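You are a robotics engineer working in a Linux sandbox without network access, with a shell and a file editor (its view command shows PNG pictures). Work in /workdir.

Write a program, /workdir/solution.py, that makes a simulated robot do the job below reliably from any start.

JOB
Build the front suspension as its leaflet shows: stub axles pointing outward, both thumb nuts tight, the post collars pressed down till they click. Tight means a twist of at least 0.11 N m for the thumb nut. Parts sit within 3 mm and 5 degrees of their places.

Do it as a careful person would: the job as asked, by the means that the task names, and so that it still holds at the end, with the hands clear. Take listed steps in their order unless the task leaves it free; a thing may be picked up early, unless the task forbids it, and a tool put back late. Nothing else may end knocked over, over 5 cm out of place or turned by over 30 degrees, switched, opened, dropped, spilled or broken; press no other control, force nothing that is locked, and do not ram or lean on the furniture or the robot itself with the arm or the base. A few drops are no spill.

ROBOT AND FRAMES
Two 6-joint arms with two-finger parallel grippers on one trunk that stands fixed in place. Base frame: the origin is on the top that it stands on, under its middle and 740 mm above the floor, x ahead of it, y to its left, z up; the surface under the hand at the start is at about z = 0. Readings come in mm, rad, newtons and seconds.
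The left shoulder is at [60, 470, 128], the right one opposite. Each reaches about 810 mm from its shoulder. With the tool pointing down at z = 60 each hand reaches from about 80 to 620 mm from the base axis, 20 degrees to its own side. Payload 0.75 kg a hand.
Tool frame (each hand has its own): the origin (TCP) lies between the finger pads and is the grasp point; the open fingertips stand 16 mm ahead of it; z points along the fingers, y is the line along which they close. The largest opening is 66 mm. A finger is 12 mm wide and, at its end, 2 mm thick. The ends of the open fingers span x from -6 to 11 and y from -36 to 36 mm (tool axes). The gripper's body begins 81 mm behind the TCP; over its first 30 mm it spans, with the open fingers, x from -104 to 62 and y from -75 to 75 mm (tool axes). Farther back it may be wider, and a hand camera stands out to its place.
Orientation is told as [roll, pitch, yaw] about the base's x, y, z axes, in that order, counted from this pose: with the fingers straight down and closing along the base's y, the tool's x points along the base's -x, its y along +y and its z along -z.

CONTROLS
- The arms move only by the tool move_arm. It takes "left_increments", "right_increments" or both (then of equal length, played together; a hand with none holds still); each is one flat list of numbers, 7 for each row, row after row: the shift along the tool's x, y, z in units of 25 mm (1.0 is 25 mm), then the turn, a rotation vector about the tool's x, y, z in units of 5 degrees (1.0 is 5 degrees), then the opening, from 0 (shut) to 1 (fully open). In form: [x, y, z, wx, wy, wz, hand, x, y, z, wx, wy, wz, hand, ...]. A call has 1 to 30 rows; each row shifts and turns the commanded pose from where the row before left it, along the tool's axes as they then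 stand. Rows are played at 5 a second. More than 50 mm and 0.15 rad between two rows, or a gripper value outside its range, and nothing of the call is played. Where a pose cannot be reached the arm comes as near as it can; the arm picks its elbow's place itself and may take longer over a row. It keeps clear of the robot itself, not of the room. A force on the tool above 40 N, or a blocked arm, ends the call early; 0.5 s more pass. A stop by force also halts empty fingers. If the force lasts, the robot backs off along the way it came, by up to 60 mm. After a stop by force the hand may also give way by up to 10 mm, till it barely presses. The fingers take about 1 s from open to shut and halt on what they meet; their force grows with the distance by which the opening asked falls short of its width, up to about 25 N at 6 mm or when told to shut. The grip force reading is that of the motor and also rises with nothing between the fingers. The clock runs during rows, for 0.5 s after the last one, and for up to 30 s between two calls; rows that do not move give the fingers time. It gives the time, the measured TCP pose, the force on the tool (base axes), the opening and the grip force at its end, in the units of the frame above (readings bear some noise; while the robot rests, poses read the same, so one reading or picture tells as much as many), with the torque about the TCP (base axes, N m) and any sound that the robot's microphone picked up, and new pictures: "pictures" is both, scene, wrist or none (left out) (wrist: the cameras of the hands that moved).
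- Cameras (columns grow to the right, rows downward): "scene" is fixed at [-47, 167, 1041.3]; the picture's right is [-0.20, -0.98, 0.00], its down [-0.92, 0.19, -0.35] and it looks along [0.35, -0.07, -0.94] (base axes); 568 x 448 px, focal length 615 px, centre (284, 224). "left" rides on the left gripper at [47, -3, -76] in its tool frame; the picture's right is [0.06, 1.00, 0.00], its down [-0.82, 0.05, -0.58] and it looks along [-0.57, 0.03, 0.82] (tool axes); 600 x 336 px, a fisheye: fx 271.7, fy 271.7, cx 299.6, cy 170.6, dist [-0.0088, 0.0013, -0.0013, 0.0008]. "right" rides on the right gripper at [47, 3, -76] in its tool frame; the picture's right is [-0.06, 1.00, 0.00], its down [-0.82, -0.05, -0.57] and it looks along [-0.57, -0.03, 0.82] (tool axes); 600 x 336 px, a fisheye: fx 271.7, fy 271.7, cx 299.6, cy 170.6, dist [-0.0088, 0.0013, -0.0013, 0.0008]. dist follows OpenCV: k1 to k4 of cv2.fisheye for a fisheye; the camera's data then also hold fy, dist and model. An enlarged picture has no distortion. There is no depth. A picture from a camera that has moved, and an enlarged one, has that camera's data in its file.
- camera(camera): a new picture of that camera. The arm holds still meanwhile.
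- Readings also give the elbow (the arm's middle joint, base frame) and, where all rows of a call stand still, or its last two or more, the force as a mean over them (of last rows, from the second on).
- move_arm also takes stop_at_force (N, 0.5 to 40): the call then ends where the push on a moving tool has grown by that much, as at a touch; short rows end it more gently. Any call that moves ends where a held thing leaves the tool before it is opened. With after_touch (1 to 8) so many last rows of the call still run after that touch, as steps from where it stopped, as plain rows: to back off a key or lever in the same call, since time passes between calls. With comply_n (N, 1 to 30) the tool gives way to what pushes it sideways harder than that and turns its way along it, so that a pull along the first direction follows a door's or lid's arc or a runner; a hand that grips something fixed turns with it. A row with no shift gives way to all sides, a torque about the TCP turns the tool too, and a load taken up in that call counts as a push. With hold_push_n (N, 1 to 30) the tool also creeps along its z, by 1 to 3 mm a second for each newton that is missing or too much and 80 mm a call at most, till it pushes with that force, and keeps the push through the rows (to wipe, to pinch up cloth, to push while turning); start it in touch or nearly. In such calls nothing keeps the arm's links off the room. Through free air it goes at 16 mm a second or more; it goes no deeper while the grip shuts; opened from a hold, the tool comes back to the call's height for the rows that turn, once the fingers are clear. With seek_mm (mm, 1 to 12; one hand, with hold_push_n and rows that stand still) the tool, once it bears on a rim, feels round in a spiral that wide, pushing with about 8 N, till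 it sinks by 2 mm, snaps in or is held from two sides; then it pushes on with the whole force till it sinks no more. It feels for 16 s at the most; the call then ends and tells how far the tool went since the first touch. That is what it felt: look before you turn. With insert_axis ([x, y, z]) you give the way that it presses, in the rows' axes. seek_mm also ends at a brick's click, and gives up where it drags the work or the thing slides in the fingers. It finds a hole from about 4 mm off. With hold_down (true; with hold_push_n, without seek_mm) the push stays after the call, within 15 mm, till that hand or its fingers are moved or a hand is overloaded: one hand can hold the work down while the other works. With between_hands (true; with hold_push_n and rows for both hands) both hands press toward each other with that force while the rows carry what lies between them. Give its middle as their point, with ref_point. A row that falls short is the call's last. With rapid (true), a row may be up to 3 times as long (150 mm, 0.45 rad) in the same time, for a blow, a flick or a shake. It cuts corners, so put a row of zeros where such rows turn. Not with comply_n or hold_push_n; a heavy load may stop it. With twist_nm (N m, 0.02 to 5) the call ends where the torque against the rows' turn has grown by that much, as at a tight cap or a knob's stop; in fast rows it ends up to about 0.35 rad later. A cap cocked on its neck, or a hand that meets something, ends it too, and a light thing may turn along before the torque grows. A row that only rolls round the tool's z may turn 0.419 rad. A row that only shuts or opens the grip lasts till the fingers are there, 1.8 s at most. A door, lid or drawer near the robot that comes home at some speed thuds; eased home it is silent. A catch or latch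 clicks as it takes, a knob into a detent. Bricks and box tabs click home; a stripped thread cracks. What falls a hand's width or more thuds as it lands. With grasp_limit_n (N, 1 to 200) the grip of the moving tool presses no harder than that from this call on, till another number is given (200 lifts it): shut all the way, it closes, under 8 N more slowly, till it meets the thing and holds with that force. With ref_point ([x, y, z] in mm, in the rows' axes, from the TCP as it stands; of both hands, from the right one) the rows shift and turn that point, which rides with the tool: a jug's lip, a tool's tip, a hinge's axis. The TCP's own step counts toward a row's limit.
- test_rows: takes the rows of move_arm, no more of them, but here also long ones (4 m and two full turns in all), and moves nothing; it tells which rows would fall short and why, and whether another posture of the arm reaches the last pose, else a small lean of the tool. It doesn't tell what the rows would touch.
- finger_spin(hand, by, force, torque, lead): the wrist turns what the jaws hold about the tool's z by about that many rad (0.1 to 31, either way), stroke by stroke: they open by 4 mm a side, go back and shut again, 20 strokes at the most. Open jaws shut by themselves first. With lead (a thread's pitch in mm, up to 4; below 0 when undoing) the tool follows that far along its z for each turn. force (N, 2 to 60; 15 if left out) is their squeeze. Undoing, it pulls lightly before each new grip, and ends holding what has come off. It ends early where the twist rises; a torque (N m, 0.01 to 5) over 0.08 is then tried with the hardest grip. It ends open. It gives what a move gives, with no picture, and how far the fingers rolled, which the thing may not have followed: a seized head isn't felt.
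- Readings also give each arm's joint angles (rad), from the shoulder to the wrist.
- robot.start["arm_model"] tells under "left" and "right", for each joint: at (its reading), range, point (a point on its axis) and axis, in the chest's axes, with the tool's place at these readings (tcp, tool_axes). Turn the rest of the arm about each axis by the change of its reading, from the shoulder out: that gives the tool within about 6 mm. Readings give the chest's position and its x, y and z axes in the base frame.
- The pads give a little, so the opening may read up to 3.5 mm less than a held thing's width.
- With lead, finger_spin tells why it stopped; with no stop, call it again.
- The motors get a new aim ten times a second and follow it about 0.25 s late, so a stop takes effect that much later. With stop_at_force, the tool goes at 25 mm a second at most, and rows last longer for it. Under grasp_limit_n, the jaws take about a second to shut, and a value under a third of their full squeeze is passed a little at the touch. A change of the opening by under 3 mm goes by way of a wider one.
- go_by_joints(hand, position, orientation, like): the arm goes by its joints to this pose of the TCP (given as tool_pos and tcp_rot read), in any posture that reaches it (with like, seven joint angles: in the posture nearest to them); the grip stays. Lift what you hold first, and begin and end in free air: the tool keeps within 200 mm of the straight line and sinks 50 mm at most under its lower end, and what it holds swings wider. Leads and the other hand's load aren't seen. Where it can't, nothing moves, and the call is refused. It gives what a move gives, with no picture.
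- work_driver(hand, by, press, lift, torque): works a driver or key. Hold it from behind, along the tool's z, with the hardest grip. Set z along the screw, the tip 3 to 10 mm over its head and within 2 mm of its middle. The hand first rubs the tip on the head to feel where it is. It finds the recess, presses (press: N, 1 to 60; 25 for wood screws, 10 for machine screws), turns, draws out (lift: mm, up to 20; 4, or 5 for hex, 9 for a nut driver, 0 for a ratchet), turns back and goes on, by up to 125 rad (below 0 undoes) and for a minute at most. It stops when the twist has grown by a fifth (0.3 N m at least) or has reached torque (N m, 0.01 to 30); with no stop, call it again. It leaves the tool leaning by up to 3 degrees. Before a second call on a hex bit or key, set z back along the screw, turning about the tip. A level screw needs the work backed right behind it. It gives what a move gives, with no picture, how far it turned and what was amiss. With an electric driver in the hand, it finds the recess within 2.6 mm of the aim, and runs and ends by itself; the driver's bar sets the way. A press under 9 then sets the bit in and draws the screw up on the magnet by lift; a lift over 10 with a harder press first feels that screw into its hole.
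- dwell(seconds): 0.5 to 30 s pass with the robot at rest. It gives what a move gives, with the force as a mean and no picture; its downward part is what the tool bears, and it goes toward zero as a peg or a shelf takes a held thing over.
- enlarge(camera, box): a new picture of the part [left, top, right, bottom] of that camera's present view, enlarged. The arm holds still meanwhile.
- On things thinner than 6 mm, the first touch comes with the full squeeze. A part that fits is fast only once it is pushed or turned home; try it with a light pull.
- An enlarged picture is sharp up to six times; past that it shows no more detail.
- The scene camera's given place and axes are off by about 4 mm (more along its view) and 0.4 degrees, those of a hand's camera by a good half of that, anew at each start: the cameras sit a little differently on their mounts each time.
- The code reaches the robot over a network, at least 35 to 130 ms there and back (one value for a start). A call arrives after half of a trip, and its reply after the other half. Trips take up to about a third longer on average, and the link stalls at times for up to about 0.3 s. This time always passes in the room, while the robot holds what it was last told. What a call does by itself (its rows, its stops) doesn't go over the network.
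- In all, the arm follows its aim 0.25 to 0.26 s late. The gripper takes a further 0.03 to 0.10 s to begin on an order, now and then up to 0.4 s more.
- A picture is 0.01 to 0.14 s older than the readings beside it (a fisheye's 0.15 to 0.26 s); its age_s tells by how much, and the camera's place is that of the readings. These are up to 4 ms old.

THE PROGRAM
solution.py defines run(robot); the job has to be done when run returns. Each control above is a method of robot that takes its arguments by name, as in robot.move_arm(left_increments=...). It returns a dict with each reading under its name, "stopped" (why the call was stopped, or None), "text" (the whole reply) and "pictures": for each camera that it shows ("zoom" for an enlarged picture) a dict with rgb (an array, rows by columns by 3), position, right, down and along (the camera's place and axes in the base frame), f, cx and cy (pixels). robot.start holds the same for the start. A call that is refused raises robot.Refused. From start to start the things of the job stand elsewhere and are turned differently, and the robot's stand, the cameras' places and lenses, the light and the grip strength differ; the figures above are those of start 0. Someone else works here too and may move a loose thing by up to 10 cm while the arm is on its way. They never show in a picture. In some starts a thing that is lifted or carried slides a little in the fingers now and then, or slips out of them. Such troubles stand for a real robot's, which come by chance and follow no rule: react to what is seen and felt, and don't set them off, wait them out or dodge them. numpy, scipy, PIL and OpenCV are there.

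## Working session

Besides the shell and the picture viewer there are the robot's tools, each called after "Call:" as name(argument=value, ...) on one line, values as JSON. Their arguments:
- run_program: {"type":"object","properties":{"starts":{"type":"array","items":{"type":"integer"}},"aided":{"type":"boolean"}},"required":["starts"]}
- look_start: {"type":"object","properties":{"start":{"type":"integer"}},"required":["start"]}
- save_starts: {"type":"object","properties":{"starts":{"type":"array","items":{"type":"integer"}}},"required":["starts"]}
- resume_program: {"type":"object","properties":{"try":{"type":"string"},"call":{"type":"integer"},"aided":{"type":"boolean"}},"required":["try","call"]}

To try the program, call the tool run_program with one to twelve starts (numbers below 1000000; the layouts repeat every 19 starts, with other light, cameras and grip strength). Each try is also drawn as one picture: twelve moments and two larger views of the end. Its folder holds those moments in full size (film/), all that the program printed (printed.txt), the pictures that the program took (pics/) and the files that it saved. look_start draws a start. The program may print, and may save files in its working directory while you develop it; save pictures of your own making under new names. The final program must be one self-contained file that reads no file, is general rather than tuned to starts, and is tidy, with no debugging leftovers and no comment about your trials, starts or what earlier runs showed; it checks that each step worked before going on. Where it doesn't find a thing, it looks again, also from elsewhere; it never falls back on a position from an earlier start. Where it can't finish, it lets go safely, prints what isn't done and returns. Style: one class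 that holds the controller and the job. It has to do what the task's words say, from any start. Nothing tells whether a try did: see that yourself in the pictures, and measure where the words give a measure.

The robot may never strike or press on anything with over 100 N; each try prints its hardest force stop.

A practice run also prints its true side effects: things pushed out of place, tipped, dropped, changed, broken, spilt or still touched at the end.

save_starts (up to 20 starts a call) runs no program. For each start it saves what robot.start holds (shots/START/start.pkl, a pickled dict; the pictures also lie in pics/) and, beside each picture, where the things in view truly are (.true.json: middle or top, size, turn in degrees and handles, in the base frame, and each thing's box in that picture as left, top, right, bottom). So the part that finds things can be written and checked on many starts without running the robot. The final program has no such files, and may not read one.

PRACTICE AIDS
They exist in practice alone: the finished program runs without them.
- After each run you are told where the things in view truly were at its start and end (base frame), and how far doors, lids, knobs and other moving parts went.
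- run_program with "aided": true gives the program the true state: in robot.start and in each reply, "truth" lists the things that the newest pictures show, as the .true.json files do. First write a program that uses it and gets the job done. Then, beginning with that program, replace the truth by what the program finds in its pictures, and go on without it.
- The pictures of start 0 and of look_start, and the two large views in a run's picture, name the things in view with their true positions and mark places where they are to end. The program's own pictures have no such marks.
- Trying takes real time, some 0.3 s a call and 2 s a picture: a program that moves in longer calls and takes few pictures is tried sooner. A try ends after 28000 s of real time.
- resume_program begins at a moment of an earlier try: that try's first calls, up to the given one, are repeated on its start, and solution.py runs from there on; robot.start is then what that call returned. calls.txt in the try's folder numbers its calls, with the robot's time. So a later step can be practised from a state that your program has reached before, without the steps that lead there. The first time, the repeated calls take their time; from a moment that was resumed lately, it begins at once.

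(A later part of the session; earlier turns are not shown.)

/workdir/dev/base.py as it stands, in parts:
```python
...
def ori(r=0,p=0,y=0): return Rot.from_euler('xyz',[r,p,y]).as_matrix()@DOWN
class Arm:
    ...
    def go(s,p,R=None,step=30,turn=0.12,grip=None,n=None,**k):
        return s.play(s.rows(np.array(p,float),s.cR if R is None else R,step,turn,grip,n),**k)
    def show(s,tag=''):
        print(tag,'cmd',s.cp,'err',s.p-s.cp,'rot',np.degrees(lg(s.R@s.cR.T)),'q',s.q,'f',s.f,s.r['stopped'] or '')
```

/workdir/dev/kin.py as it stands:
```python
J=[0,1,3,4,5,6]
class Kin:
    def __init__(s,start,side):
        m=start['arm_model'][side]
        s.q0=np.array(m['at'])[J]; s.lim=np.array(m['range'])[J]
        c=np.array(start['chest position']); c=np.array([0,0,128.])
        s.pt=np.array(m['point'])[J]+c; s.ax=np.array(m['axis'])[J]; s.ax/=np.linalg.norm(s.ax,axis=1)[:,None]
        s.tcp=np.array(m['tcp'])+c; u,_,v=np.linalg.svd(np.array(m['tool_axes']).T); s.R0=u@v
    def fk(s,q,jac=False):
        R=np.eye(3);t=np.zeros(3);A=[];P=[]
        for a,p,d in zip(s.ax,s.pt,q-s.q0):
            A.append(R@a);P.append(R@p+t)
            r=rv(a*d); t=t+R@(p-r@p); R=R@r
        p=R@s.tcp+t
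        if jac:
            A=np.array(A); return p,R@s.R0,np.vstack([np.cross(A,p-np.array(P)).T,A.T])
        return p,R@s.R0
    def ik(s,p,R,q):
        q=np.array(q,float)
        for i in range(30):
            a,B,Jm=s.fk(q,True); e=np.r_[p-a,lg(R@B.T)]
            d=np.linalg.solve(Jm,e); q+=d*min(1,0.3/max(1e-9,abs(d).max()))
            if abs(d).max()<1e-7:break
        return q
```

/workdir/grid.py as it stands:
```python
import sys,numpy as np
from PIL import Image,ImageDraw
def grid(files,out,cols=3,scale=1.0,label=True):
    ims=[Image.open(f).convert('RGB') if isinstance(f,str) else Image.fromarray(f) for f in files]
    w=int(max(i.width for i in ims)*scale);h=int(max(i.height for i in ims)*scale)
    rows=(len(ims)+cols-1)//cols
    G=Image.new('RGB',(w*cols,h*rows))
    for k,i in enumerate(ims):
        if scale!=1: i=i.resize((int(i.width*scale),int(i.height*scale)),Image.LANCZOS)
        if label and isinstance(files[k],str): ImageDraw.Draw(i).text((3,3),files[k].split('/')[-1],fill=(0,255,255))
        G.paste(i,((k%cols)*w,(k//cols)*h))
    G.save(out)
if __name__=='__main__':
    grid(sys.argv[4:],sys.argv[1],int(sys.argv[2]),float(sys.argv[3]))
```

Call:
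run_program(starts=[0,2], aided=true)

```text
start 0: the program ran to its end; ended at 100 s after 86 calls; force stops 0; side effects: none; picture: runs/005_start0/film.png
truly, at the start (base frame, mm): riser block middle [455.0, -25.0, 4.0], turned -156.0 degrees; lower wishbone middle [97.0, 193.0, 23.0], turned -140.0 degrees; left steering block middle [449.0, 202.0, 9.0], turned -7.0 degrees; kingpin spring middle [272.0, 158.0, 6.0], turned 146.0 degrees; upper wishbone middle [241.0, 309.0, 4.0], turned 114.0 degrees; riser block middle [167.0, 46.0, 4.0], turned 73.0 degrees; lower wishbone middle [147.0, -146.0, 23.0], turned 80.0 degrees; right steering block middle [376.0, 252.0, 9.0], turned -177.0 degrees; kingpin spring middle [225.0, -118.0, 6.0], turned 126.0 degrees; upper wishbone middle [301.0, -81.0, 4.0], turned -94.0 degrees; cross brace middle [382.0, -6.0, 4.0], turned 152.0 degrees; foam bumper middle [364.0, 453.0, 11.0], turned -143.0 degrees; bumper plate middle [447.0, -138.0, 4.0], turned 63.0 degrees; thumb nut middle [311.0, 254.0, 6.0], turned 179.0 degrees; post collar middle [233.0, 127.0, 5.0], turned 0.0 degrees; thumb nut middle [213.0, -5.0, 6.0], turned -18.0 degrees
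truly, at the end (base frame, mm): riser block middle [455.0, -25.0, 4.0], turned -156.0 degrees; lower wishbone middle [97.0, 193.0, 23.0], turned -140.0 degrees; left steering block middle [449.0, 202.0, 9.0], turned -7.0 degrees; kingpin spring middle [272.0, 158.0, 6.0], turned 146.0 degrees; upper wishbone middle [241.0, 309.0, 4.0], turned 114.0 degrees; riser block middle [167.0, 46.0, 4.0], turned 73.0 degrees; lower wishbone middle [147.0, -146.0, 23.0], turned 80.0 degrees; right steering block middle [376.0, 252.0, 9.0], turned -177.0 degrees; kingpin spring middle [225.0, -118.0, 6.0], turned 126.0 degrees; upper wishbone middle [301.0, -81.0, 4.0], turned -94.0 degrees; cross brace middle [382.0, -6.0, 4.0], turned 152.0 degrees; foam bumper middle [364.0, 453.0, 11.0], turned -143.0 degrees; bumper plate middle [447.0, -138.0, 4.0], turned 63.0 degrees; thumb nut middle [311.0, 254.0, 6.0], turned 179.0 degrees; post collar middle [233.0, 127.0, 5.0], turned 0.0 degrees; thumb nut middle [213.0, -5.0, 6.0], turned -18.0 degrees
lower wishbone 2.73 times; it has an f, cx and cy of its own
lower wishbone 2.72 times; it has an f, cx and cy of its own
left steering block 4.01 times; it has an f, cx and cy of its own
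kingpin spring 8.24 times; it has an f, cx and cy of its own
kingpin spring 8.24 times; it has an f, cx and cy of its own
upper wishbone 2.62 times; it has an f, cx and cy of its own
upper wishbone 2.61 times; it has an f, cx and cy of its own
riser block 3.67 times; it has an f, cx and cy of its own
riser block 3.67 times; it has an f, cx and cy of its own
right steering block 3.97 times; it has an f, cx and cy of its own
right steering block 4.01 times; it has an f, cx and cy of its own
foam bumper 2.10 times; it has an f, cx and cy of its own
foam bumper 2.07 times; it has an f, cx and cy of its own
thumb nut 5.72 times; it has an f, cx and cy of its own
thumb nut 5.69 times; it has an f, cx and cy of its own
post collar 7.98 times; it has an f, cx and cy of its own
post collar 8.02 times; it has an f, cx and cy of its own
wall 1798001286.032466 1798001433.3705366

start 2: the program ran to its end; ended at 131 s after 170 calls; force stops 0; side effects: none; picture: runs/005_start2/film.png
truly, at the start (base frame, mm): riser block middle [266.0, 117.0, 4.0], turned 97.0 degrees; lower wishbone middle [355.0, 218.0, 23.0], turned 158.0 degrees; left steering block middle [166.0, 111.0, 9.0], turned 115.0 degrees; kingpin spring middle [236.0, 205.0, 6.0], turned 102.0 degrees; upper wishbone middle [316.0, 359.0, 4.0], turned 63.0 degrees; riser block middle [164.0, -37.0, 4.0], turned -20.0 degrees; lower wishbone middle [136.0, -125.0, 23.0], turned 99.0 degrees; right steering block middle [419.0, -73.0, 9.0], turned 110.0 degrees; kingpin spring middle [265.0, 16.0, 6.0], turned -48.0 degrees; upper wishbone middle [343.0, -164.0, 4.0], turned -94.0 degrees; cross brace middle [454.0, -209.0, 4.0], turned 86.0 degrees; foam bumper middle [441.0,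 272.0, 11.0], turned -82.0 degrees; bumper plate middle [306.0, -37.0, 4.0], turned 12.0 degrees; thumb nut middle [211.0, 260.0, 6.0], turned -87.0 degrees; post collar middle [222.0, 44.0, 5.0], turned -105.0 degrees; thumb nut middle [182.0, 41.0, 6.0], turned -27.0 degrees
truly, at the end (base frame, mm): riser block middle [266.0, 117.0, 4.0], turned 97.0 degrees; lower wishbone middle [355.0, 218.0, 23.0], turned 158.0 degrees; left steering block middle [166.0, 111.0, 9.0], turned 115.0 degrees; kingpin spring middle [236.0, 205.0, 6.0], turned 102.0 degrees; upper wishbone middle [316.0, 359.0, 4.0], turned 63.0 degrees; riser block middle [164.0, -37.0, 4.0], turned -20.0 degrees; lower wishbone middle [136.0, -125.0, 23.0], turned 99.0 degrees; right steering block middle [419.0, -73.0, 9.0], turned 110.0 degrees; kingpin spring middle [265.0, 16.0, 6.0], turned -48.0 degrees; upper wishbone middle [343.0, -164.0, 4.0], turned -94.0 degrees; cross brace middle [454.0, -209.0, 4.0], turned 86.0 degrees; foam bumper middle [441.0, 272.0, 11.0], turned -82.0 degrees; bumper plate middle [306.0, -37.0, 4.0], turned 12.0 degrees; thumb nut middle [211.0, 260.0, 6.0], turned -87.0 degrees; post collar middle [222.0, 44.0, 5.0], turned -105.0 degrees; thumb nut middle [182.0, 41.0, 6.0], turned -27.0 degrees
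0 1 [-2.9 -3.  -2.  -2.9 -1.5 -2.4 -1.3 -1.6 -2.6 -1.7 -2.6 -0.7 -1.4 -0.8]
0 -1 [0.4 1.4 2.4 3.2 2.4 3.2 4.1 3.3 4.3 3.5 5.2 4.8 3.9 4.2]
2 2 [ -3.4  -4.5   0.9  -0.5  -2.5  -3.4  -2.2  -3.4  -4.6  -7.9  -8.6  -8.3 -10.  -11.9  -6.7  -7.7  -9.1 -10.7  -7.4  -3.5  -4.5  -5.9]
2 -2 [-2.8 -0.9  0.7 -0.4  2.4  4.   0.8  1.2  3.6 -0.4 -1.6 -0.7  1.6  1.7  1.1  1.7  2.3  2.3  1.3 -1.2  0.5  0.7]
3 2 [-3.3 -1.1 -3.  -5.  -3.  -3.7 -5.7 -5.1 -5.8 -9.1 -4.3 -7.1]
3 -2 [-3.9 -1.9  0.1  2.1  2.9  4.9 -0.1  1.9  3.9  4.6  0.8  1.6]
4 2 [-0.  -2.5 -5.1 -7.9 -1.3 -3.7 -4.  -6.2 -5.8 -8.3 -4.7 -6.4 -2.3 -1.9]
4 -2 [ 0.6  0.1  3.  -0.7  0.9  3.3  3.7  6.1  5.9  8.4  4.4  7.   7.8  7.1]
1 3 [  1.4  -1.6  -4.4  -7.3 -10.1 -12.3  -9.7 -11.5 -10.6  -9.  -11.7 -11.3  -9.5 -12.2 -15.2 -11.9 -14.  -12.5 -11.9 -11.2 -10.8 -11.2]
1 -3 [-7.1 -3.8 -0.6  2.8  4.9  8.6 10.9 13.9 17.1 19.5 23.  25.7 28.2 31.2 34.1 33.9 36.5 31.1 31.5 33.4 31.1 33. ]
wall 1798001289.095777 1798001442.9835753
```

```bash
cd /workdir; for d in $(ls -d runs/* | tail -2); do ls $d/pics | grep png | xargs; cat $d/printed.txt; done
```

```text
000_left.png 000_right.png 000_scene.png 006_left.png 007_zoom.png 012_left.png 013_zoom.png 018_left.png 019_zoom.png 024_left.png 025_zoom.png 030_left.png 031_zoom.png 036_left.png 037_zoom.png 042_left.png 043_zoom.png 048_left.png 049_zoom.png 054_left.png 055_zoom.png 060_left.png 061_zoom.png 066_left.png 067_zoom.png 072_left.png 073_zoom.png 078_left.png 079_zoom.png 084_left.png 085_zoom.png 090_left.png 091_zoom.png 096_left.png 097_zoom.png 102_left.png 103_zoom.png
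lower wishbone 2.73 times; it has an f, cx and cy of its own
lower wishbone 2.72 times; it has an f, cx and cy of its own
left steering block 4.01 times; it has an f, cx and cy of its own
kingpin spring 8.24 times; it has an f, cx and cy of its own
kingpin spring 8.24 times; it has an f, cx and cy of its own
upper wishbone 2.62 times; it has an f, cx and cy of its own
upper wishbone 2.61 times; it has an f, cx and cy of its own
riser block 3.67 times; it has an f, cx and cy of its own
riser block 3.67 times; it has an f, cx and cy of its own
right steering block 3.97 times; it has an f, cx and cy of its own
right steering block 4.01 times; it has an f, cx and cy of its own
foam bumper 2.10 times; it has an f, cx and cy of its own
foam bumper 2.07 times; it has an f, cx and cy of its own
thumb nut 5.72 times; it has an f, cx and cy of its own
thumb nut 5.69 times; it has an f, cx and cy of its own
post collar 7.98 times; it has an f, cx and cy of its own
post collar 8.02 times; it has an f, cx and cy of its own
wall 1798001286.032466 1798001433.3705366
000_left.png 000_right.png 000_scene.png
0 1 [-2.9 -3.  -2.  -2.9 -1.5 -2.4 -1.3 -1.6 -2.6 -1.7 -2.6 -0.7 -1.4 -0.8]
0 -1 [0.4 1.4 2.4 3.2 2.4 3.2 4.1 3.3 4.3 3.5 5.2 4.8 3.9 4.2]
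2 2 [ -3.4  -4.5   0.9  -0.5  -2.5  -3.4  -2.2  -3.4  -4.6  -7.9  -8.6  -8.3 -10.  -11.9  -6.7  -7.7  -9.1 -10.7  -7.4  -3.5  -4.5  -5.9]
2 -2 [-2.8 -0.9  0.7 -0.4  2.4  4.   0.8  1.2  3.6 -0.4 -1.6 -0.7  1.6  1.7  1.1  1.7  2.3  2.3  1.3 -1.2  0.5  0.7]
3 2 [-3.3 -1.1 -3.  -5.  -3.  -3.7 -5.7 -5.1 -5.8 -9.1 -4.3 -7.1]
3 -2 [-3.9 -1.9  0.1  2.1  2.9  4.9 -0.1  1.9  3.9  4.6  0.8  1.6]
4 2 [-0.  -2.5 -5.1 -7.9 -1.3 -3.7 -4.  -6.2 -5.8 -8.3 -4.7 -6.4 -2.3 -1.9]
4 -2 [ 0.6  0.1  3.  -0.7  0.9  3.3  3.7  6.1  5.9  8.4  4.4  7.   7.8  7.1]
1 3 [  1.4  -1.6  -4.4  -7.3 -10.1 -12.3  -9.7 -11.5 -10.6  -9.  -11.7 -11.3  -9.5 -12.2 -15.2 -11.9 -14.  -12.5 -11.9 -11.2 -10.8 -11.2]
1 -3 [-7.1 -3.8 -0.6  2.8  4.9  8.6 10.9 13.9 17.1 19.5 23.  25.7 28.2 31.2 34.1 33.9 36.5 31.1 31.5 33.4 31.1 33. ]
wall 1798001289.095777 1798001442.9835753
```

```bash
cd /workdir; d=runs/005_start0/pics; f=($d/*zoom.png); python3 grid.py tmp/a.png 3 1 ${f[@]:0:6}; python3 grid.py tmp/b.png 3 1 ${f[@]:6:6};python3 grid.py tmp/c.png 3 1 ${f[@]:12:6}
```

```text
(no output)
```

View /workdir/tmp/a.png

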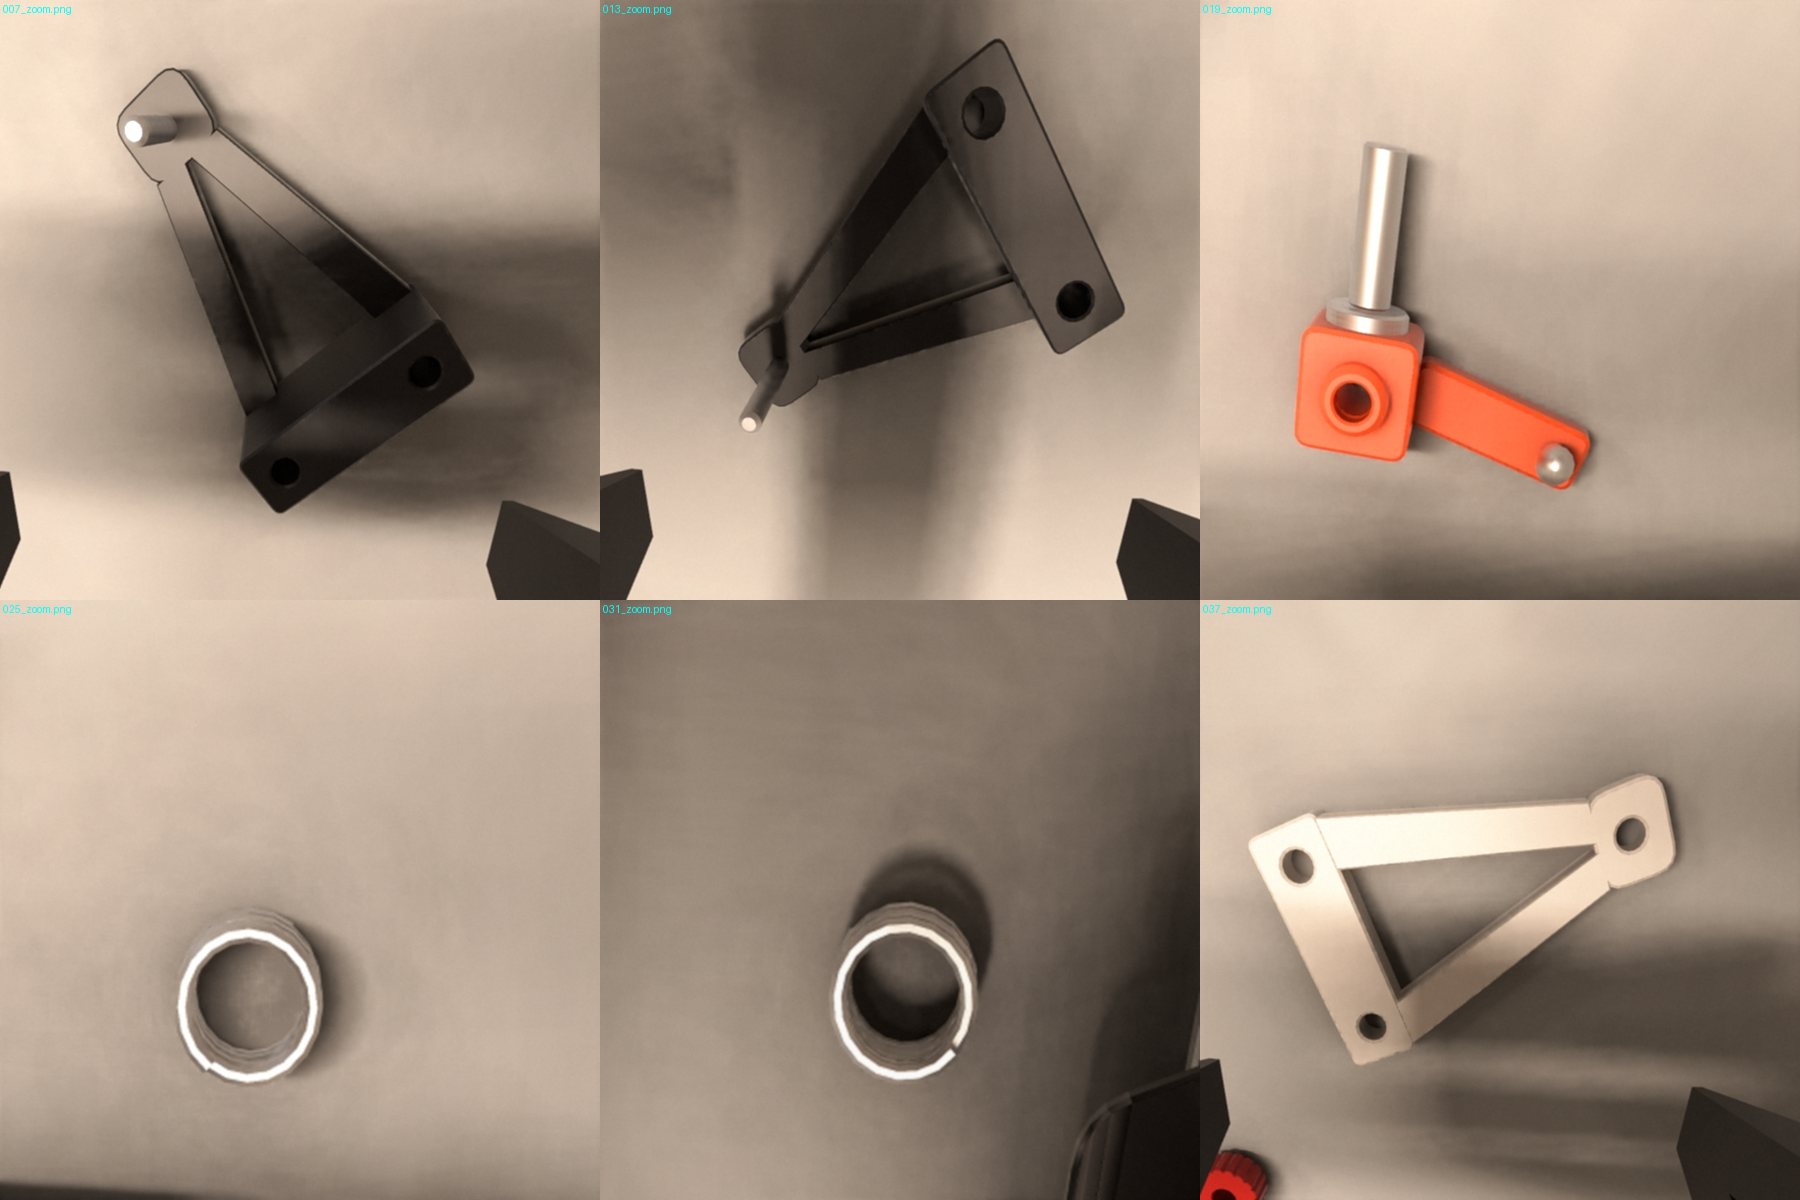

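View /workdir/tmp/b.png

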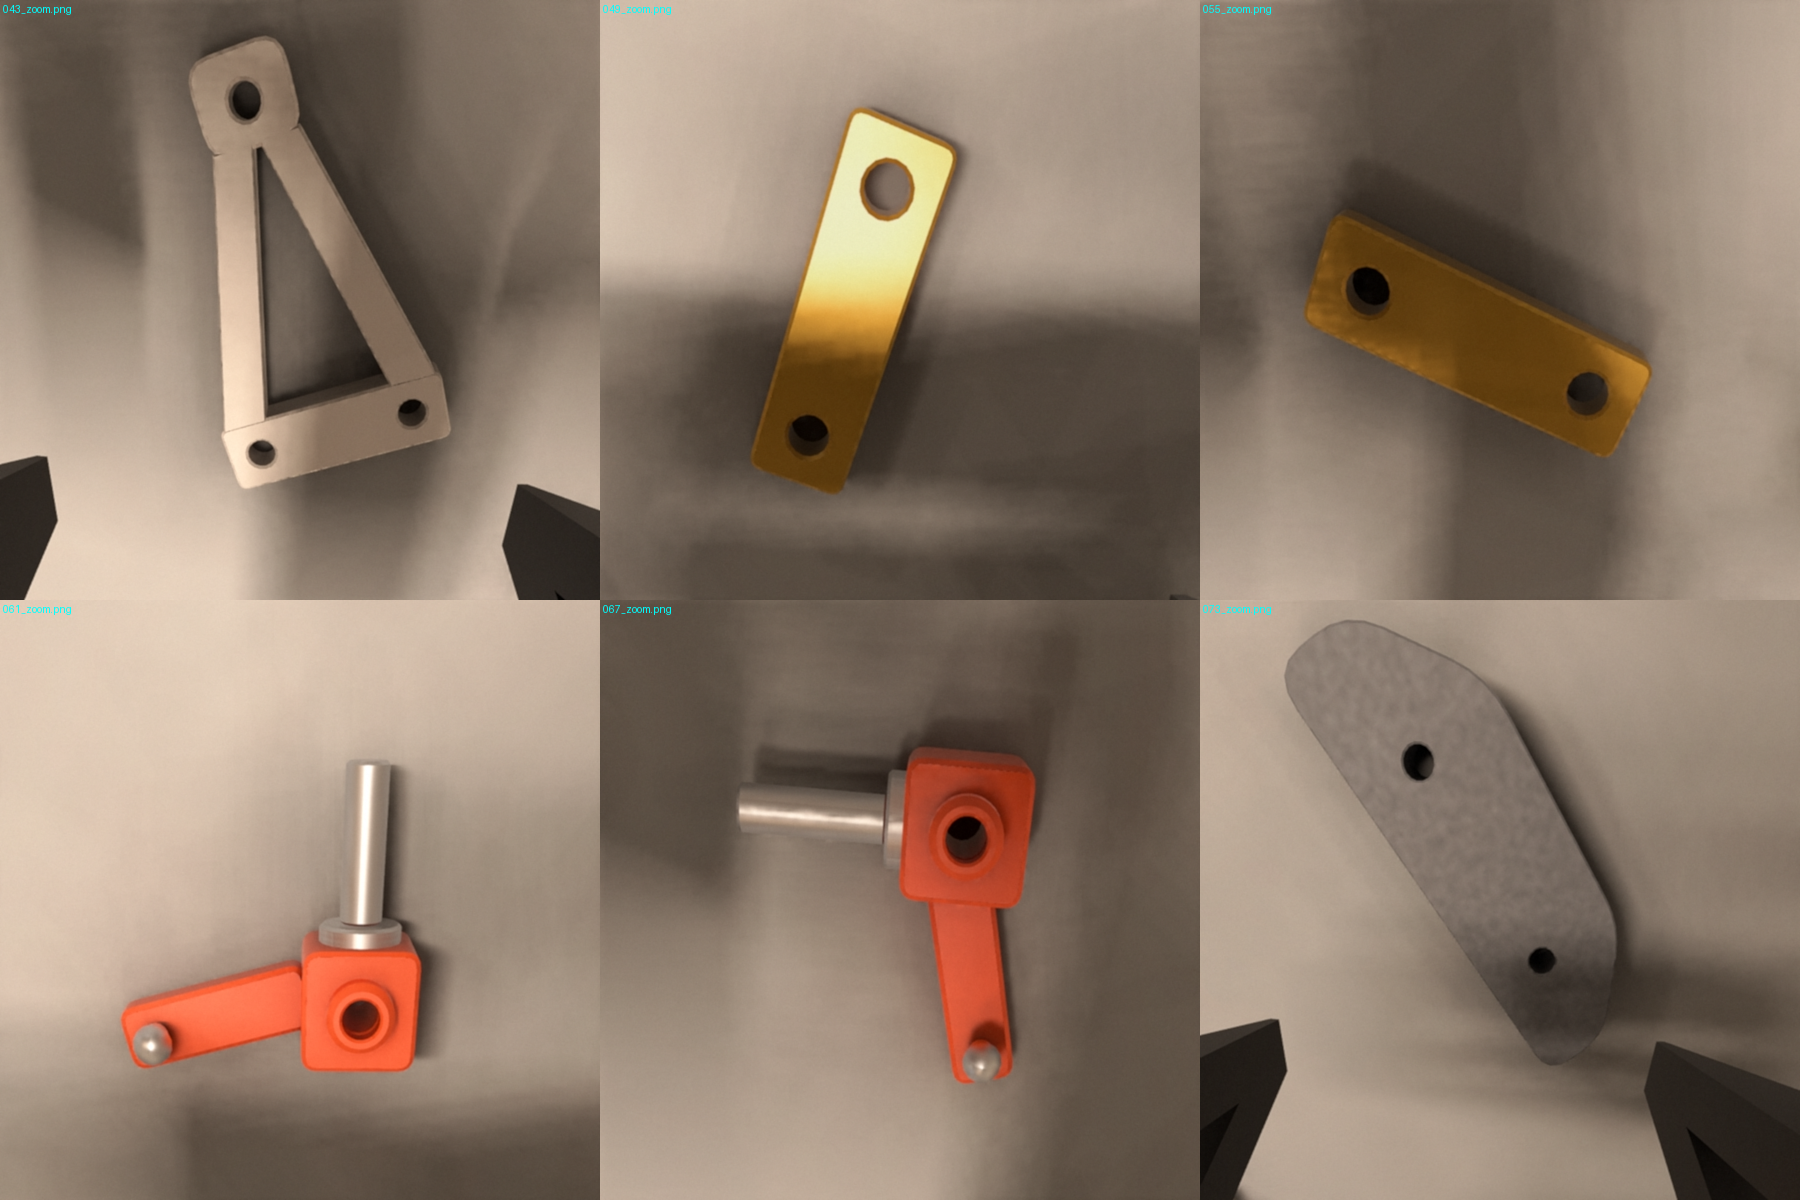

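View /workdir/tmp/c.png

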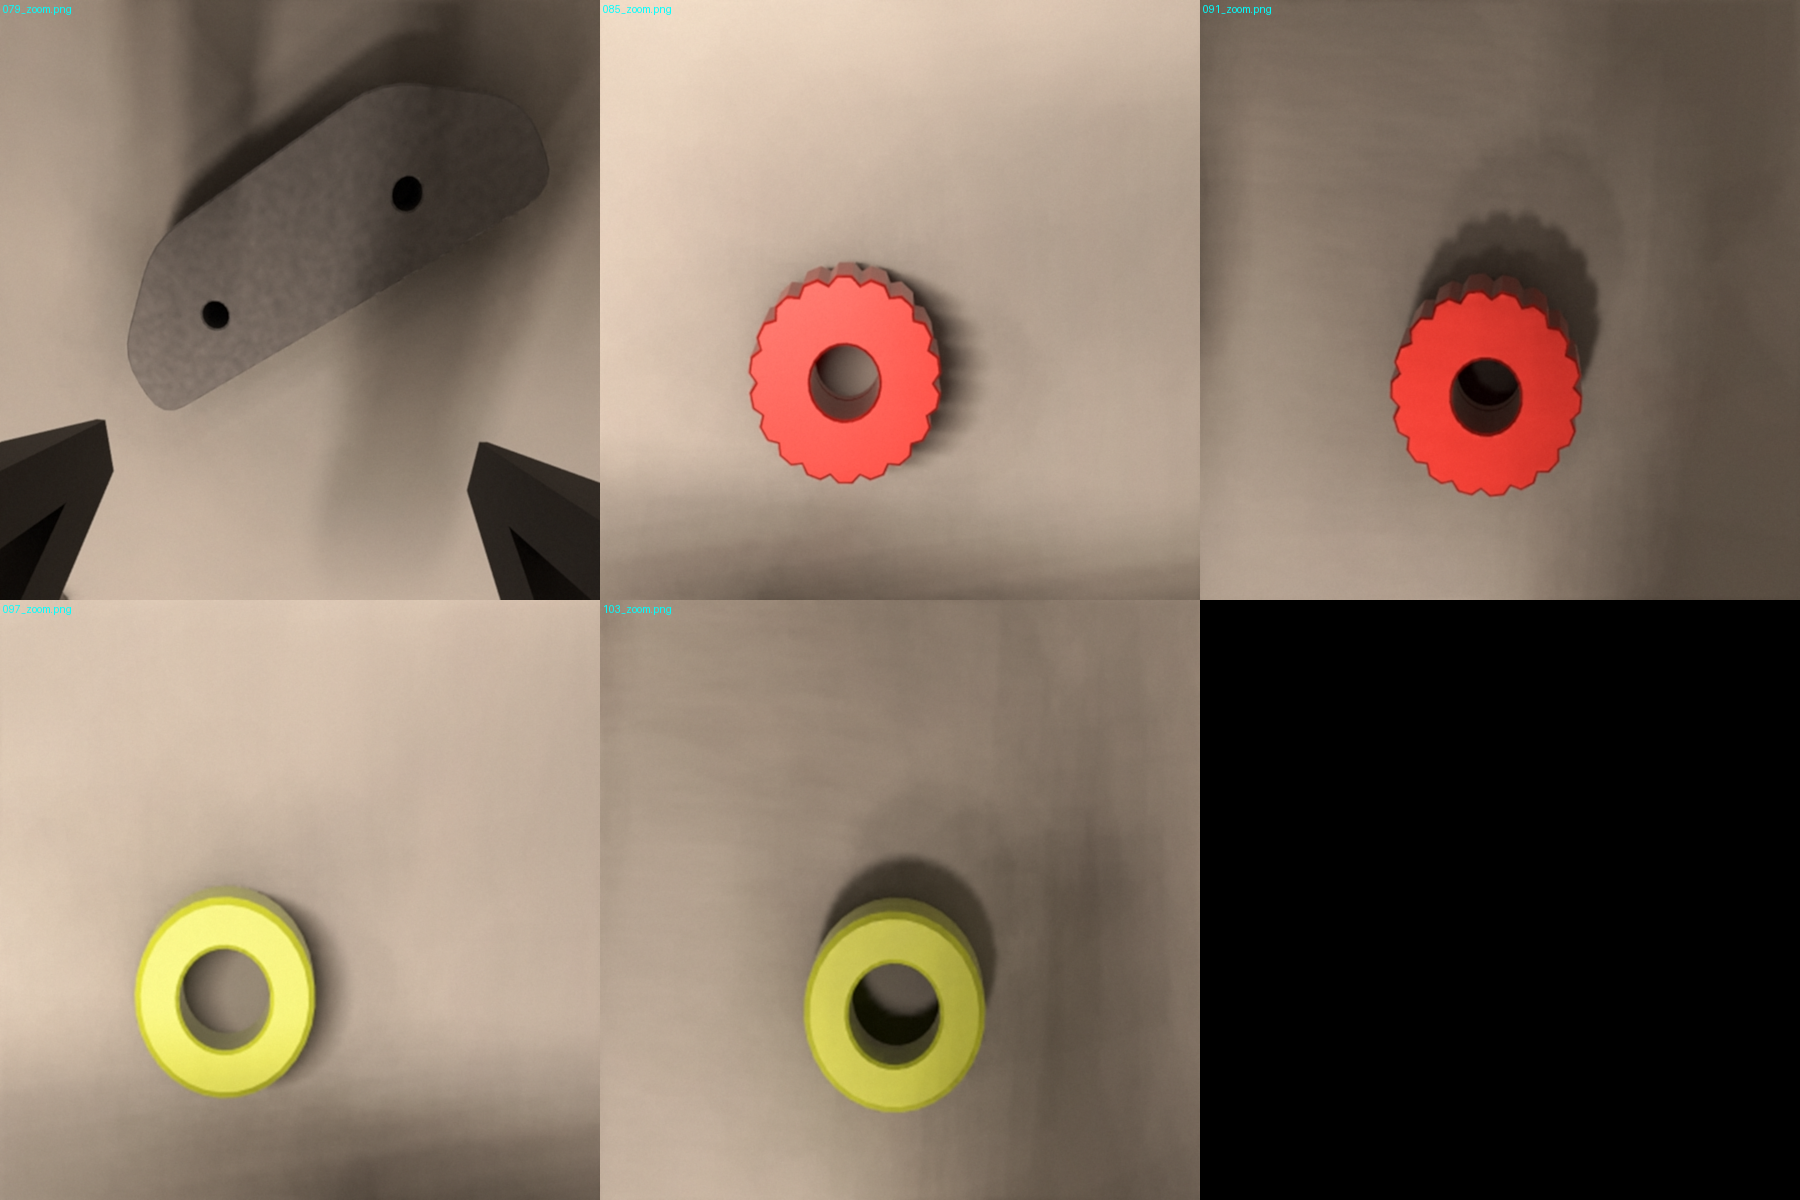

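```bash
cd /workdir; cat >> dev/kin.py <<'E'
def box_for(pic,P,half):
    d=np.array([pic['right'],pic['down'],pic['along']])@(np.array(P)-pic['position'])
    if 'dist' in pic:
        r=np.hypot(d[0],d[1]);th=np.arctan2(r,d[2]);u=pic['cx']+pic['f']*th*d[0]/r;v=pic['cy']+pic['f']*th*d[1]/r
    else: u=pic['cx']+pic['f']*d[0]/d[2];v=pic['cy']+pic['f']*d[1]/d[2]
    h=max(half/np.linalg.norm(d)*pic['f'],20); H,W=pic['rgb'].shape[:2]
    return [int(max(0,u-h)),int(max(0,v-h)),int(min(W,u+h)),int(min(H,v+h))]
def campose(arm,start):
    p=start['pictures'][arm.side]; R=ori(*start[arm.side+'_tcp_rot']); t=np.array(start[arm.side+'_tool_pos'])
    M=arm.R@R.T
    return dict(p,position=arm.p+M@(p['position']-t),right=M@p['right'],down=M@p['down'],along=M@p['along'])
def aim(T,yaw,pitch,D,off=22):
    R=ori(0,-np.radians(pitch),np.radians(yaw)); a=np.radians(off)
    return np.array(T)-R@(np.array([47,0,-76])+D*np.array([-np.sin(a),0,np.cos(a)])),R
E
cat dev/base.py dev/kin.py > solution.py; cat >> solution.py <<'E'
def run(robot):
    L=Arm(robot,'left');Rr=Arm(robot,'right');K=Kin(robot.start,'left')
    T={t['name']:np.array(t['centre']) for t in robot.start['truth']}
    log=[]
    def snap(a,P,half,tag=''):
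        r=robot.enlarge(camera=a.side,box=box_for(campose(a,robot.start),P,half))
        log.append((tag,a.side,a.cp.copy(),a.cR.copy(),{k:v for k,v in a.r.items() if k!='pictures'},r['pictures']['zoom']))
    if abs(robot.start['left_tool_pos'][0]-333.8)<1:
        Rr.go([300,-400,300],ori())
        C=[345,108,35]
        for yaw,pitch,D in ((0,0,200),(0,-15,200),(0,25,230),(-50,0,200),(-90,0,200),(-90,30,230),(-60,45,250),(-120,0,200),(-60,-15,200),(40,0,200),(80,-10,200)):
            L.go(*aim(C,yaw,pitch,D)); L.show(); snap(L,C,90,'chassis')
        L.go([300,300,300],ori())
        for P,h in ((C,90),(C,50)):
            r=robot.enlarge(camera='scene',box=box_for(robot.start['pictures']['scene'],P,h))
        for n in ('cross brace','bumper plate'):
            for yaw in (0,60):
                p,R=aim(T[n],yaw,10,150); Rr.go([p[0],p[1],200],R);Rr.go(p);Rr.show();snap(Rr,T[n],60,n)
        for yaw,pitch in ((80,40),(60,45)):
            p,R=aim(C,yaw,pitch,250); Rr.go([p[0],p[1],200],R);Rr.go(p);Rr.show();snap(Rr,C,90,'chassis')
    else:
        L.go([300,100,200],ori());
        p,R=aim([300,100,235],90,55,300); Rr.go(p,R);Rr.show()
        for yaw,g in ((0,1),(-90,1),(-90,0.2),(-90,0),(0,0.2)):
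            L.go([300,100,200],ori(0,0,np.radians(yaw)),grip=g);L.go(L.cp,n=4);L.show()
            snap(Rr,[300,100,250],120,'finger');snap(Rr,[300,100,205],40,'finger')
            log.append(('left',L.r['text']))
        Rr.go([300,-400,300],ori());L.go(L.cp,grip=1)
        for n,ys in (('left steering block',(-60,-120)),('lower wishbone',(-60,)),('kingpin spring',(-60,)),('thumb nut',(-60,))):
            c=[t['centre'] for t in robot.start['truth'] if t['name']==n];c=max(c,key=lambda c:c[1])
            for yaw in ys:
                p,R=aim(c,yaw,35,170); L.go([L.cp[0],L.cp[1],200]); L.go([p[0],p[1],200],R);L.go(p);L.show();snap(L,c,45 if 'wish' in n else 30,n)
    pickle.dump(log,open('log.pkl','wb'))
E
```

```text
(no output)
```

Call:
run_program(starts=[0,2], aided=true)

```text
start 0: the program ran to its end; ended at 54 s after 44 calls; force stops 0; side effects: none; picture: runs/006_start0/film.png
truly, at the start (base frame, mm): riser block middle [455.0, -25.0, 4.0], turned -156.0 degrees; lower wishbone middle [97.0, 193.0, 23.0], turned -140.0 degrees; left steering block middle [449.0, 202.0, 9.0], turned -7.0 degrees; kingpin spring middle [272.0, 158.0, 6.0], turned 146.0 degrees; upper wishbone middle [241.0, 309.0, 4.0], turned 114.0 degrees; riser block middle [167.0, 46.0, 4.0], turned 73.0 degrees; lower wishbone middle [147.0, -146.0, 23.0], turned 80.0 degrees; right steering block middle [376.0, 252.0, 9.0], turned -177.0 degrees; kingpin spring middle [225.0, -118.0, 6.0], turned 126.0 degrees; upper wishbone middle [301.0, -81.0, 4.0], turned -94.0 degrees; cross brace middle [382.0, -6.0, 4.0], turned 152.0 degrees; foam bumper middle [364.0, 453.0, 11.0], turned -143.0 degrees; bumper plate middle [447.0, -138.0, 4.0],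 turned 63.0 degrees; thumb nut middle [311.0, 254.0, 6.0], turned 179.0 degrees; post collar middle [233.0, 127.0, 5.0], turned 0.0 degrees; thumb nut middle [213.0, -5.0, 6.0], turned -18.0 degrees
truly, at the end (base frame, mm): riser block middle [455.0, -25.0, 4.0], turned -156.0 degrees; lower wishbone middle [97.0, 193.0, 23.0], turned -140.0 degrees; left steering block middle [449.0, 202.0, 9.0], turned -7.0 degrees; kingpin spring middle [272.0, 158.0, 6.0], turned 146.0 degrees; upper wishbone middle [241.0, 309.0, 4.0], turned 114.0 degrees; riser block middle [167.0, 46.0, 4.0], turned 73.0 degrees; lower wishbone middle [147.0, -146.0, 23.0], turned 80.0 degrees; right steering block middle [376.0, 252.0, 9.0], turned -177.0 degrees; kingpin spring middle [225.0, -118.0, 6.0], turned 126.0 degrees; upper wishbone middle [301.0, -81.0, 4.0], turned -94.0 degrees; cross brace middle [382.0, -6.0, 4.0], turned 152.0 degrees; foam bumper middle [364.0, 453.0, 11.0], turned -143.0 degrees; bumper plate middle [447.0, -138.0, 4.0], turned 63.0 degrees; thumb nut middle [311.0, 254.0, 6.0], turned 179.0 degrees; post collar middle [233.0, 127.0, 5.0], turned 0.0 degrees; thumb nut middle [213.0, -5.0, 6.0], turned -18.0 degrees
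 f [ 7.  -9.4  3. ] 
 cmd [346.354 108.    147.934] err [-0.854  1.2    3.866] rot [-0.001 -0.676 -0.115] q [0.822 0.487 0.    1.15  0.185 1.676 0.822] f [-9.8  9.7 -3.7] 
 cmd [251.504 108.    142.843] err [ 1.396 -0.9   -7.043] rot [0.989 0.475 0.227] q [ 1.279  0.136  0.     1.773 -0.452  1.161  1.447] f [  2.5 -10.6   0.2] 
 cmd [327.053 129.389 144.437] err [-1.453  1.611  3.263] rot [-0.468 -0.245  0.209] q [0.906 0.258 0.    1.499 0.002 1.377 0.037] f [-7.2  9.2 -2.6] 
 cmd [345.    135.921 144.437] err [-2.9    0.879  3.663] rot [-0.401 -0.229 -0.011] q [ 0.867  0.278  0.     1.468  0.002  1.389 -0.703] f [-7.1  8.  -4. ] 
 cmd [345.    210.539 134.284] err [ 1.1   -1.239 -4.784] rot [ 0.494  0.695 -0.696] q [ 0.511 -0.002  0.     2.002  0.559  0.967 -1.351] f [ 8.6 -5.4  0.9] 
 cmd [273.424 231.973 112.177] err [ 1.376 -1.473 -1.177] rot [ 0.009  0.145 -0.282] q [ 0.677 -0.382  0.     2.58   0.937  0.328 -1.183] f [ 7.3 -4.8 -1.2] 
 cmd [358.961 132.181 144.437] err [-0.961  2.319  3.363] rot [-0.547 -0.15   0.597] q [ 0.843  0.319  0.     1.408  0.005  1.405 -1.244] f [-7.4  9.2 -3.7] 
 cmd [345.677 106.827 147.934] err [1.023 1.973 3.966] rot [-0.398 -0.549 -0.291] q [ 0.916  0.562  0.     1.023 -0.038  1.805 -0.141] f [-9.  12.9 -4. ] 
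 cmd [323.611  90.053 144.437] err [  1.089  -0.353 -10.137] rot [ 1.158  1.116 -0.296] q [0.962 0.405 0.    1.321 0.005 1.443 1.653] f [  9.2 -12.7   2.1] 
 cmd [343.525  99.635 147.623] err [-0.025 -1.135 -9.423] rot [ 1.273  0.745 -0.748] q [0.862 0.335 0.    1.422 0.138 1.3   2.215] f [ 10.1 -10.3   1.5] 
 cmd [361.995  -6.     64.523] err [1.405 0.5   6.777] rot [ 0.507 -0.199 -0.081] q [ 1.047  0.702  0.     1.038 -0.155  1.309  1.082] f [3.6 4.3 3.7] 
 cmd [371.998 -23.325  64.523] err [0.902 0.825 8.777] rot [ 0.378 -0.544 -0.177] q [ 0.956  0.599  0.     1.216  0.012  1.141 -0.093] f [2.4 3.4 4.1] 
 cmd [ 426.995 -138.      64.523] err [0.405 1.8   7.977] rot [ 1.015 -0.085  0.065] q [ 0.782  0.459  0.     1.457 -0.126  1.091  0.834] f [1.7 2.4 4.2] 
 cmd [ 436.998 -155.325   64.523] err [1.802 1.025 7.577] rot [ 0.83  -0.22  -0.027] q [ 0.665  0.428  0.     1.51   0.084  1.031 -0.419] f [2.5 1.9 3.4] 
 cmd [321.405 -25.817 124.36 ] err [0.795 0.017 8.94 ] rot [ 0.505 -0.397  0.241] q [ 0.922  0.218  0.     1.775  0.574  0.576 -0.878] f [2.  1.7 3.3] 
 cmd [273.424 -15.973 112.177] err [ 1.976 -0.227  8.323] rot [ 0.584 -0.432 -0.379] q [ 1.164  0.15   0.     1.965 -0.37   0.25   0.445] f [0.6 1.9 4. ]

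start 2: the program ran to its end; ended at 52 s after 44 calls; force stops 0; side effects: none; picture: runs/006_start2/film.png
truly, at the start (base frame, mm): riser block middle [266.0, 117.0, 4.0], turned 97.0 degrees; lower wishbone middle [355.0, 218.0, 23.0], turned 158.0 degrees; left steering block middle [166.0, 111.0, 9.0], turned 115.0 degrees; kingpin spring middle [236.0, 205.0, 6.0], turned 102.0 degrees; upper wishbone middle [316.0, 359.0, 4.0], turned 63.0 degrees; riser block middle [164.0, -37.0, 4.0], turned -20.0 degrees; lower wishbone middle [136.0, -125.0, 23.0], turned 99.0 degrees; right steering block middle [419.0, -73.0, 9.0], turned 110.0 degrees; kingpin spring middle [265.0, 16.0, 6.0], turned -48.0 degrees; upper wishbone middle [343.0, -164.0, 4.0], turned -94.0 degrees; cross brace middle [454.0, -209.0, 4.0], turned 86.0 degrees; foam bumper middle [441.0, 272.0, 11.0], turned -82.0 degrees; bumper plate middle [306.0, -37.0, 4.0], turned 12.0 degrees; thumb nut middle [211.0, 260.0, 6.0], turned -87.0 degrees; post collar middle [222.0, 44.0, 5.0], turned -105.0 degrees; thumb nut middle [182.0, 41.0, 6.0], turned -27.0 degrees
truly, at the end (base frame, mm): riser block middle [266.0, 117.0, 4.0], turned 97.0 degrees; lower wishbone middle [355.0, 218.0, 23.0], turned 158.0 degrees; left steering block middle [125.0, 175.0, 9.0], turned 116.0 degrees; kingpin spring middle [236.0, 205.0, 6.0], turned 102.0 degrees; upper wishbone middle [316.0, 359.0, 4.0], turned 63.0 degrees; riser block middle [164.0, -37.0, 4.0], turned -20.0 degrees; lower wishbone middle [136.0, -125.0, 23.0], turned 99.0 degrees; right steering block middle [419.0, -73.0, 9.0], turned 110.0 degrees; kingpin spring middle [265.0, 16.0, 6.0], turned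 -48.0 degrees; upper wishbone middle [343.0, -164.0, 4.0], turned -94.0 degrees; cross brace middle [454.0, -209.0, 4.0], turned 86.0 degrees; foam bumper middle [441.0, 272.0, 11.0], turned -82.0 degrees; bumper plate middle [306.0, -37.0, 4.0], turned 12.0 degrees; thumb nut middle [211.0, 260.0, 6.0], turned -87.0 degrees; post collar middle [222.0, 44.0, 5.0], turned -105.0 degrees; thumb nut middle [182.0, 41.0, 6.0], turned -27.0 degrees
 cmd [ 300.    -103.097  297.394] err [ 0.3   -0.203  1.906] rot [ 0.181 -0.687 -0.173] q [ 0.705 -0.15   0.     1.789  0.859  0.958 -1.185] f [1.8 1.9 1.9] 
 cmd [300. 100. 200.] err [-2.6  1.2  3.7] rot [-0.115 -0.229 -0.   ] q [ 1.     0.272  0.     1.292 -0.002  1.576  1.   ] f [-3.2  6.1 -1.7] 
 cmd [300. 100. 200.] err [-1.3  0.6  2.6] rot [-0.171 -0.23   0.218] q [ 0.998  0.276  0.     1.29  -0.002  1.573 -0.571] f [-3.   3.9  0.5] 
 cmd [300. 100. 200.] err [-1.   0.5  2.2] rot [-0.171 -0.287  0.218] q [ 0.998  0.276  0.     1.29  -0.003  1.571 -0.571] f [ 1.3 -0.6  3.5] 
 cmd [300. 100. 200.] err [-0.7  0.6  2. ] rot [-0.171 -0.287  0.218] q [ 0.998  0.276  0.     1.292 -0.003  1.569 -0.571] f [-1.4  1.6  0.5] 
 cmd [300. 100. 200.] err [-0.6  0.7  1.9] rot [-0.115 -0.286 -0.   ] q [ 0.997  0.278  0.     1.29  -0.003  1.571  0.997] f [1.2 0.1 2.4] 
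 cmd [135.759 163.379  66.291] err [ 0.941 -2.079  6.109] rot [-0.902 -0.63   0.25 ] q [ 1.489 -0.248  0.     2.546 -0.794  0.367  1.127] f [-0.2 -0.7  4. ] 
 cmd [196.241 163.379  66.291] err [ 1.659 -1.579  6.909] rot [-0.605 -0.896 -0.424] q [ 0.82  -0.019  0.     2.286  0.815  0.848 -1.836] f [0.8 0.  4.4] 
 cmd [324.759 270.379  80.291] err [ 0.841 -1.879  8.409] rot [-0.686 -0.662 -0.224] q [ 0.45  -0.22   0.     2.449  0.761  0.496 -1.208] f [1.3 1.1 4.3] 
 cmd [205.759 257.379  63.291] err [ 1.841 -3.079  7.409] rot [-0.758 -0.652  0.03 ] q [ 0.911 -0.49   0.     2.74   0.283  0.279 -0.384] f [ 0.8 -0.1  5.5] 
 cmd [180.759 312.379  63.291] err [ 1.541 -3.079  5.309] rot [-0.89  -0.883 -0.385] q [ 0.749 -0.799  0.     2.894  0.393  0.469 -0.607] f [-1.8  1.9  6.3]
```

```bash
cd /workdir; d=runs/006_start0/pics; f=($d/*zoom.png); echo ${#f[@]}; python3 grid.py tmp/a.png 3 1 ${f[0]} ${f[2]} ${f[5]} ${f[6]} ${f[17]} ${f[18]};  d=runs/006_start2/pics; f=($d/*zoom.png); python3 grid.py tmp/b.png 3 1 ${f[0]} ${f[1]} ${f[2]} ${f[3]} ${f[4]} ${f[7]};python3 grid.py tmp/c.png 3 1 ${f[5]} ${f[9]} ${f[@]:11:4}
```

```text
19
```

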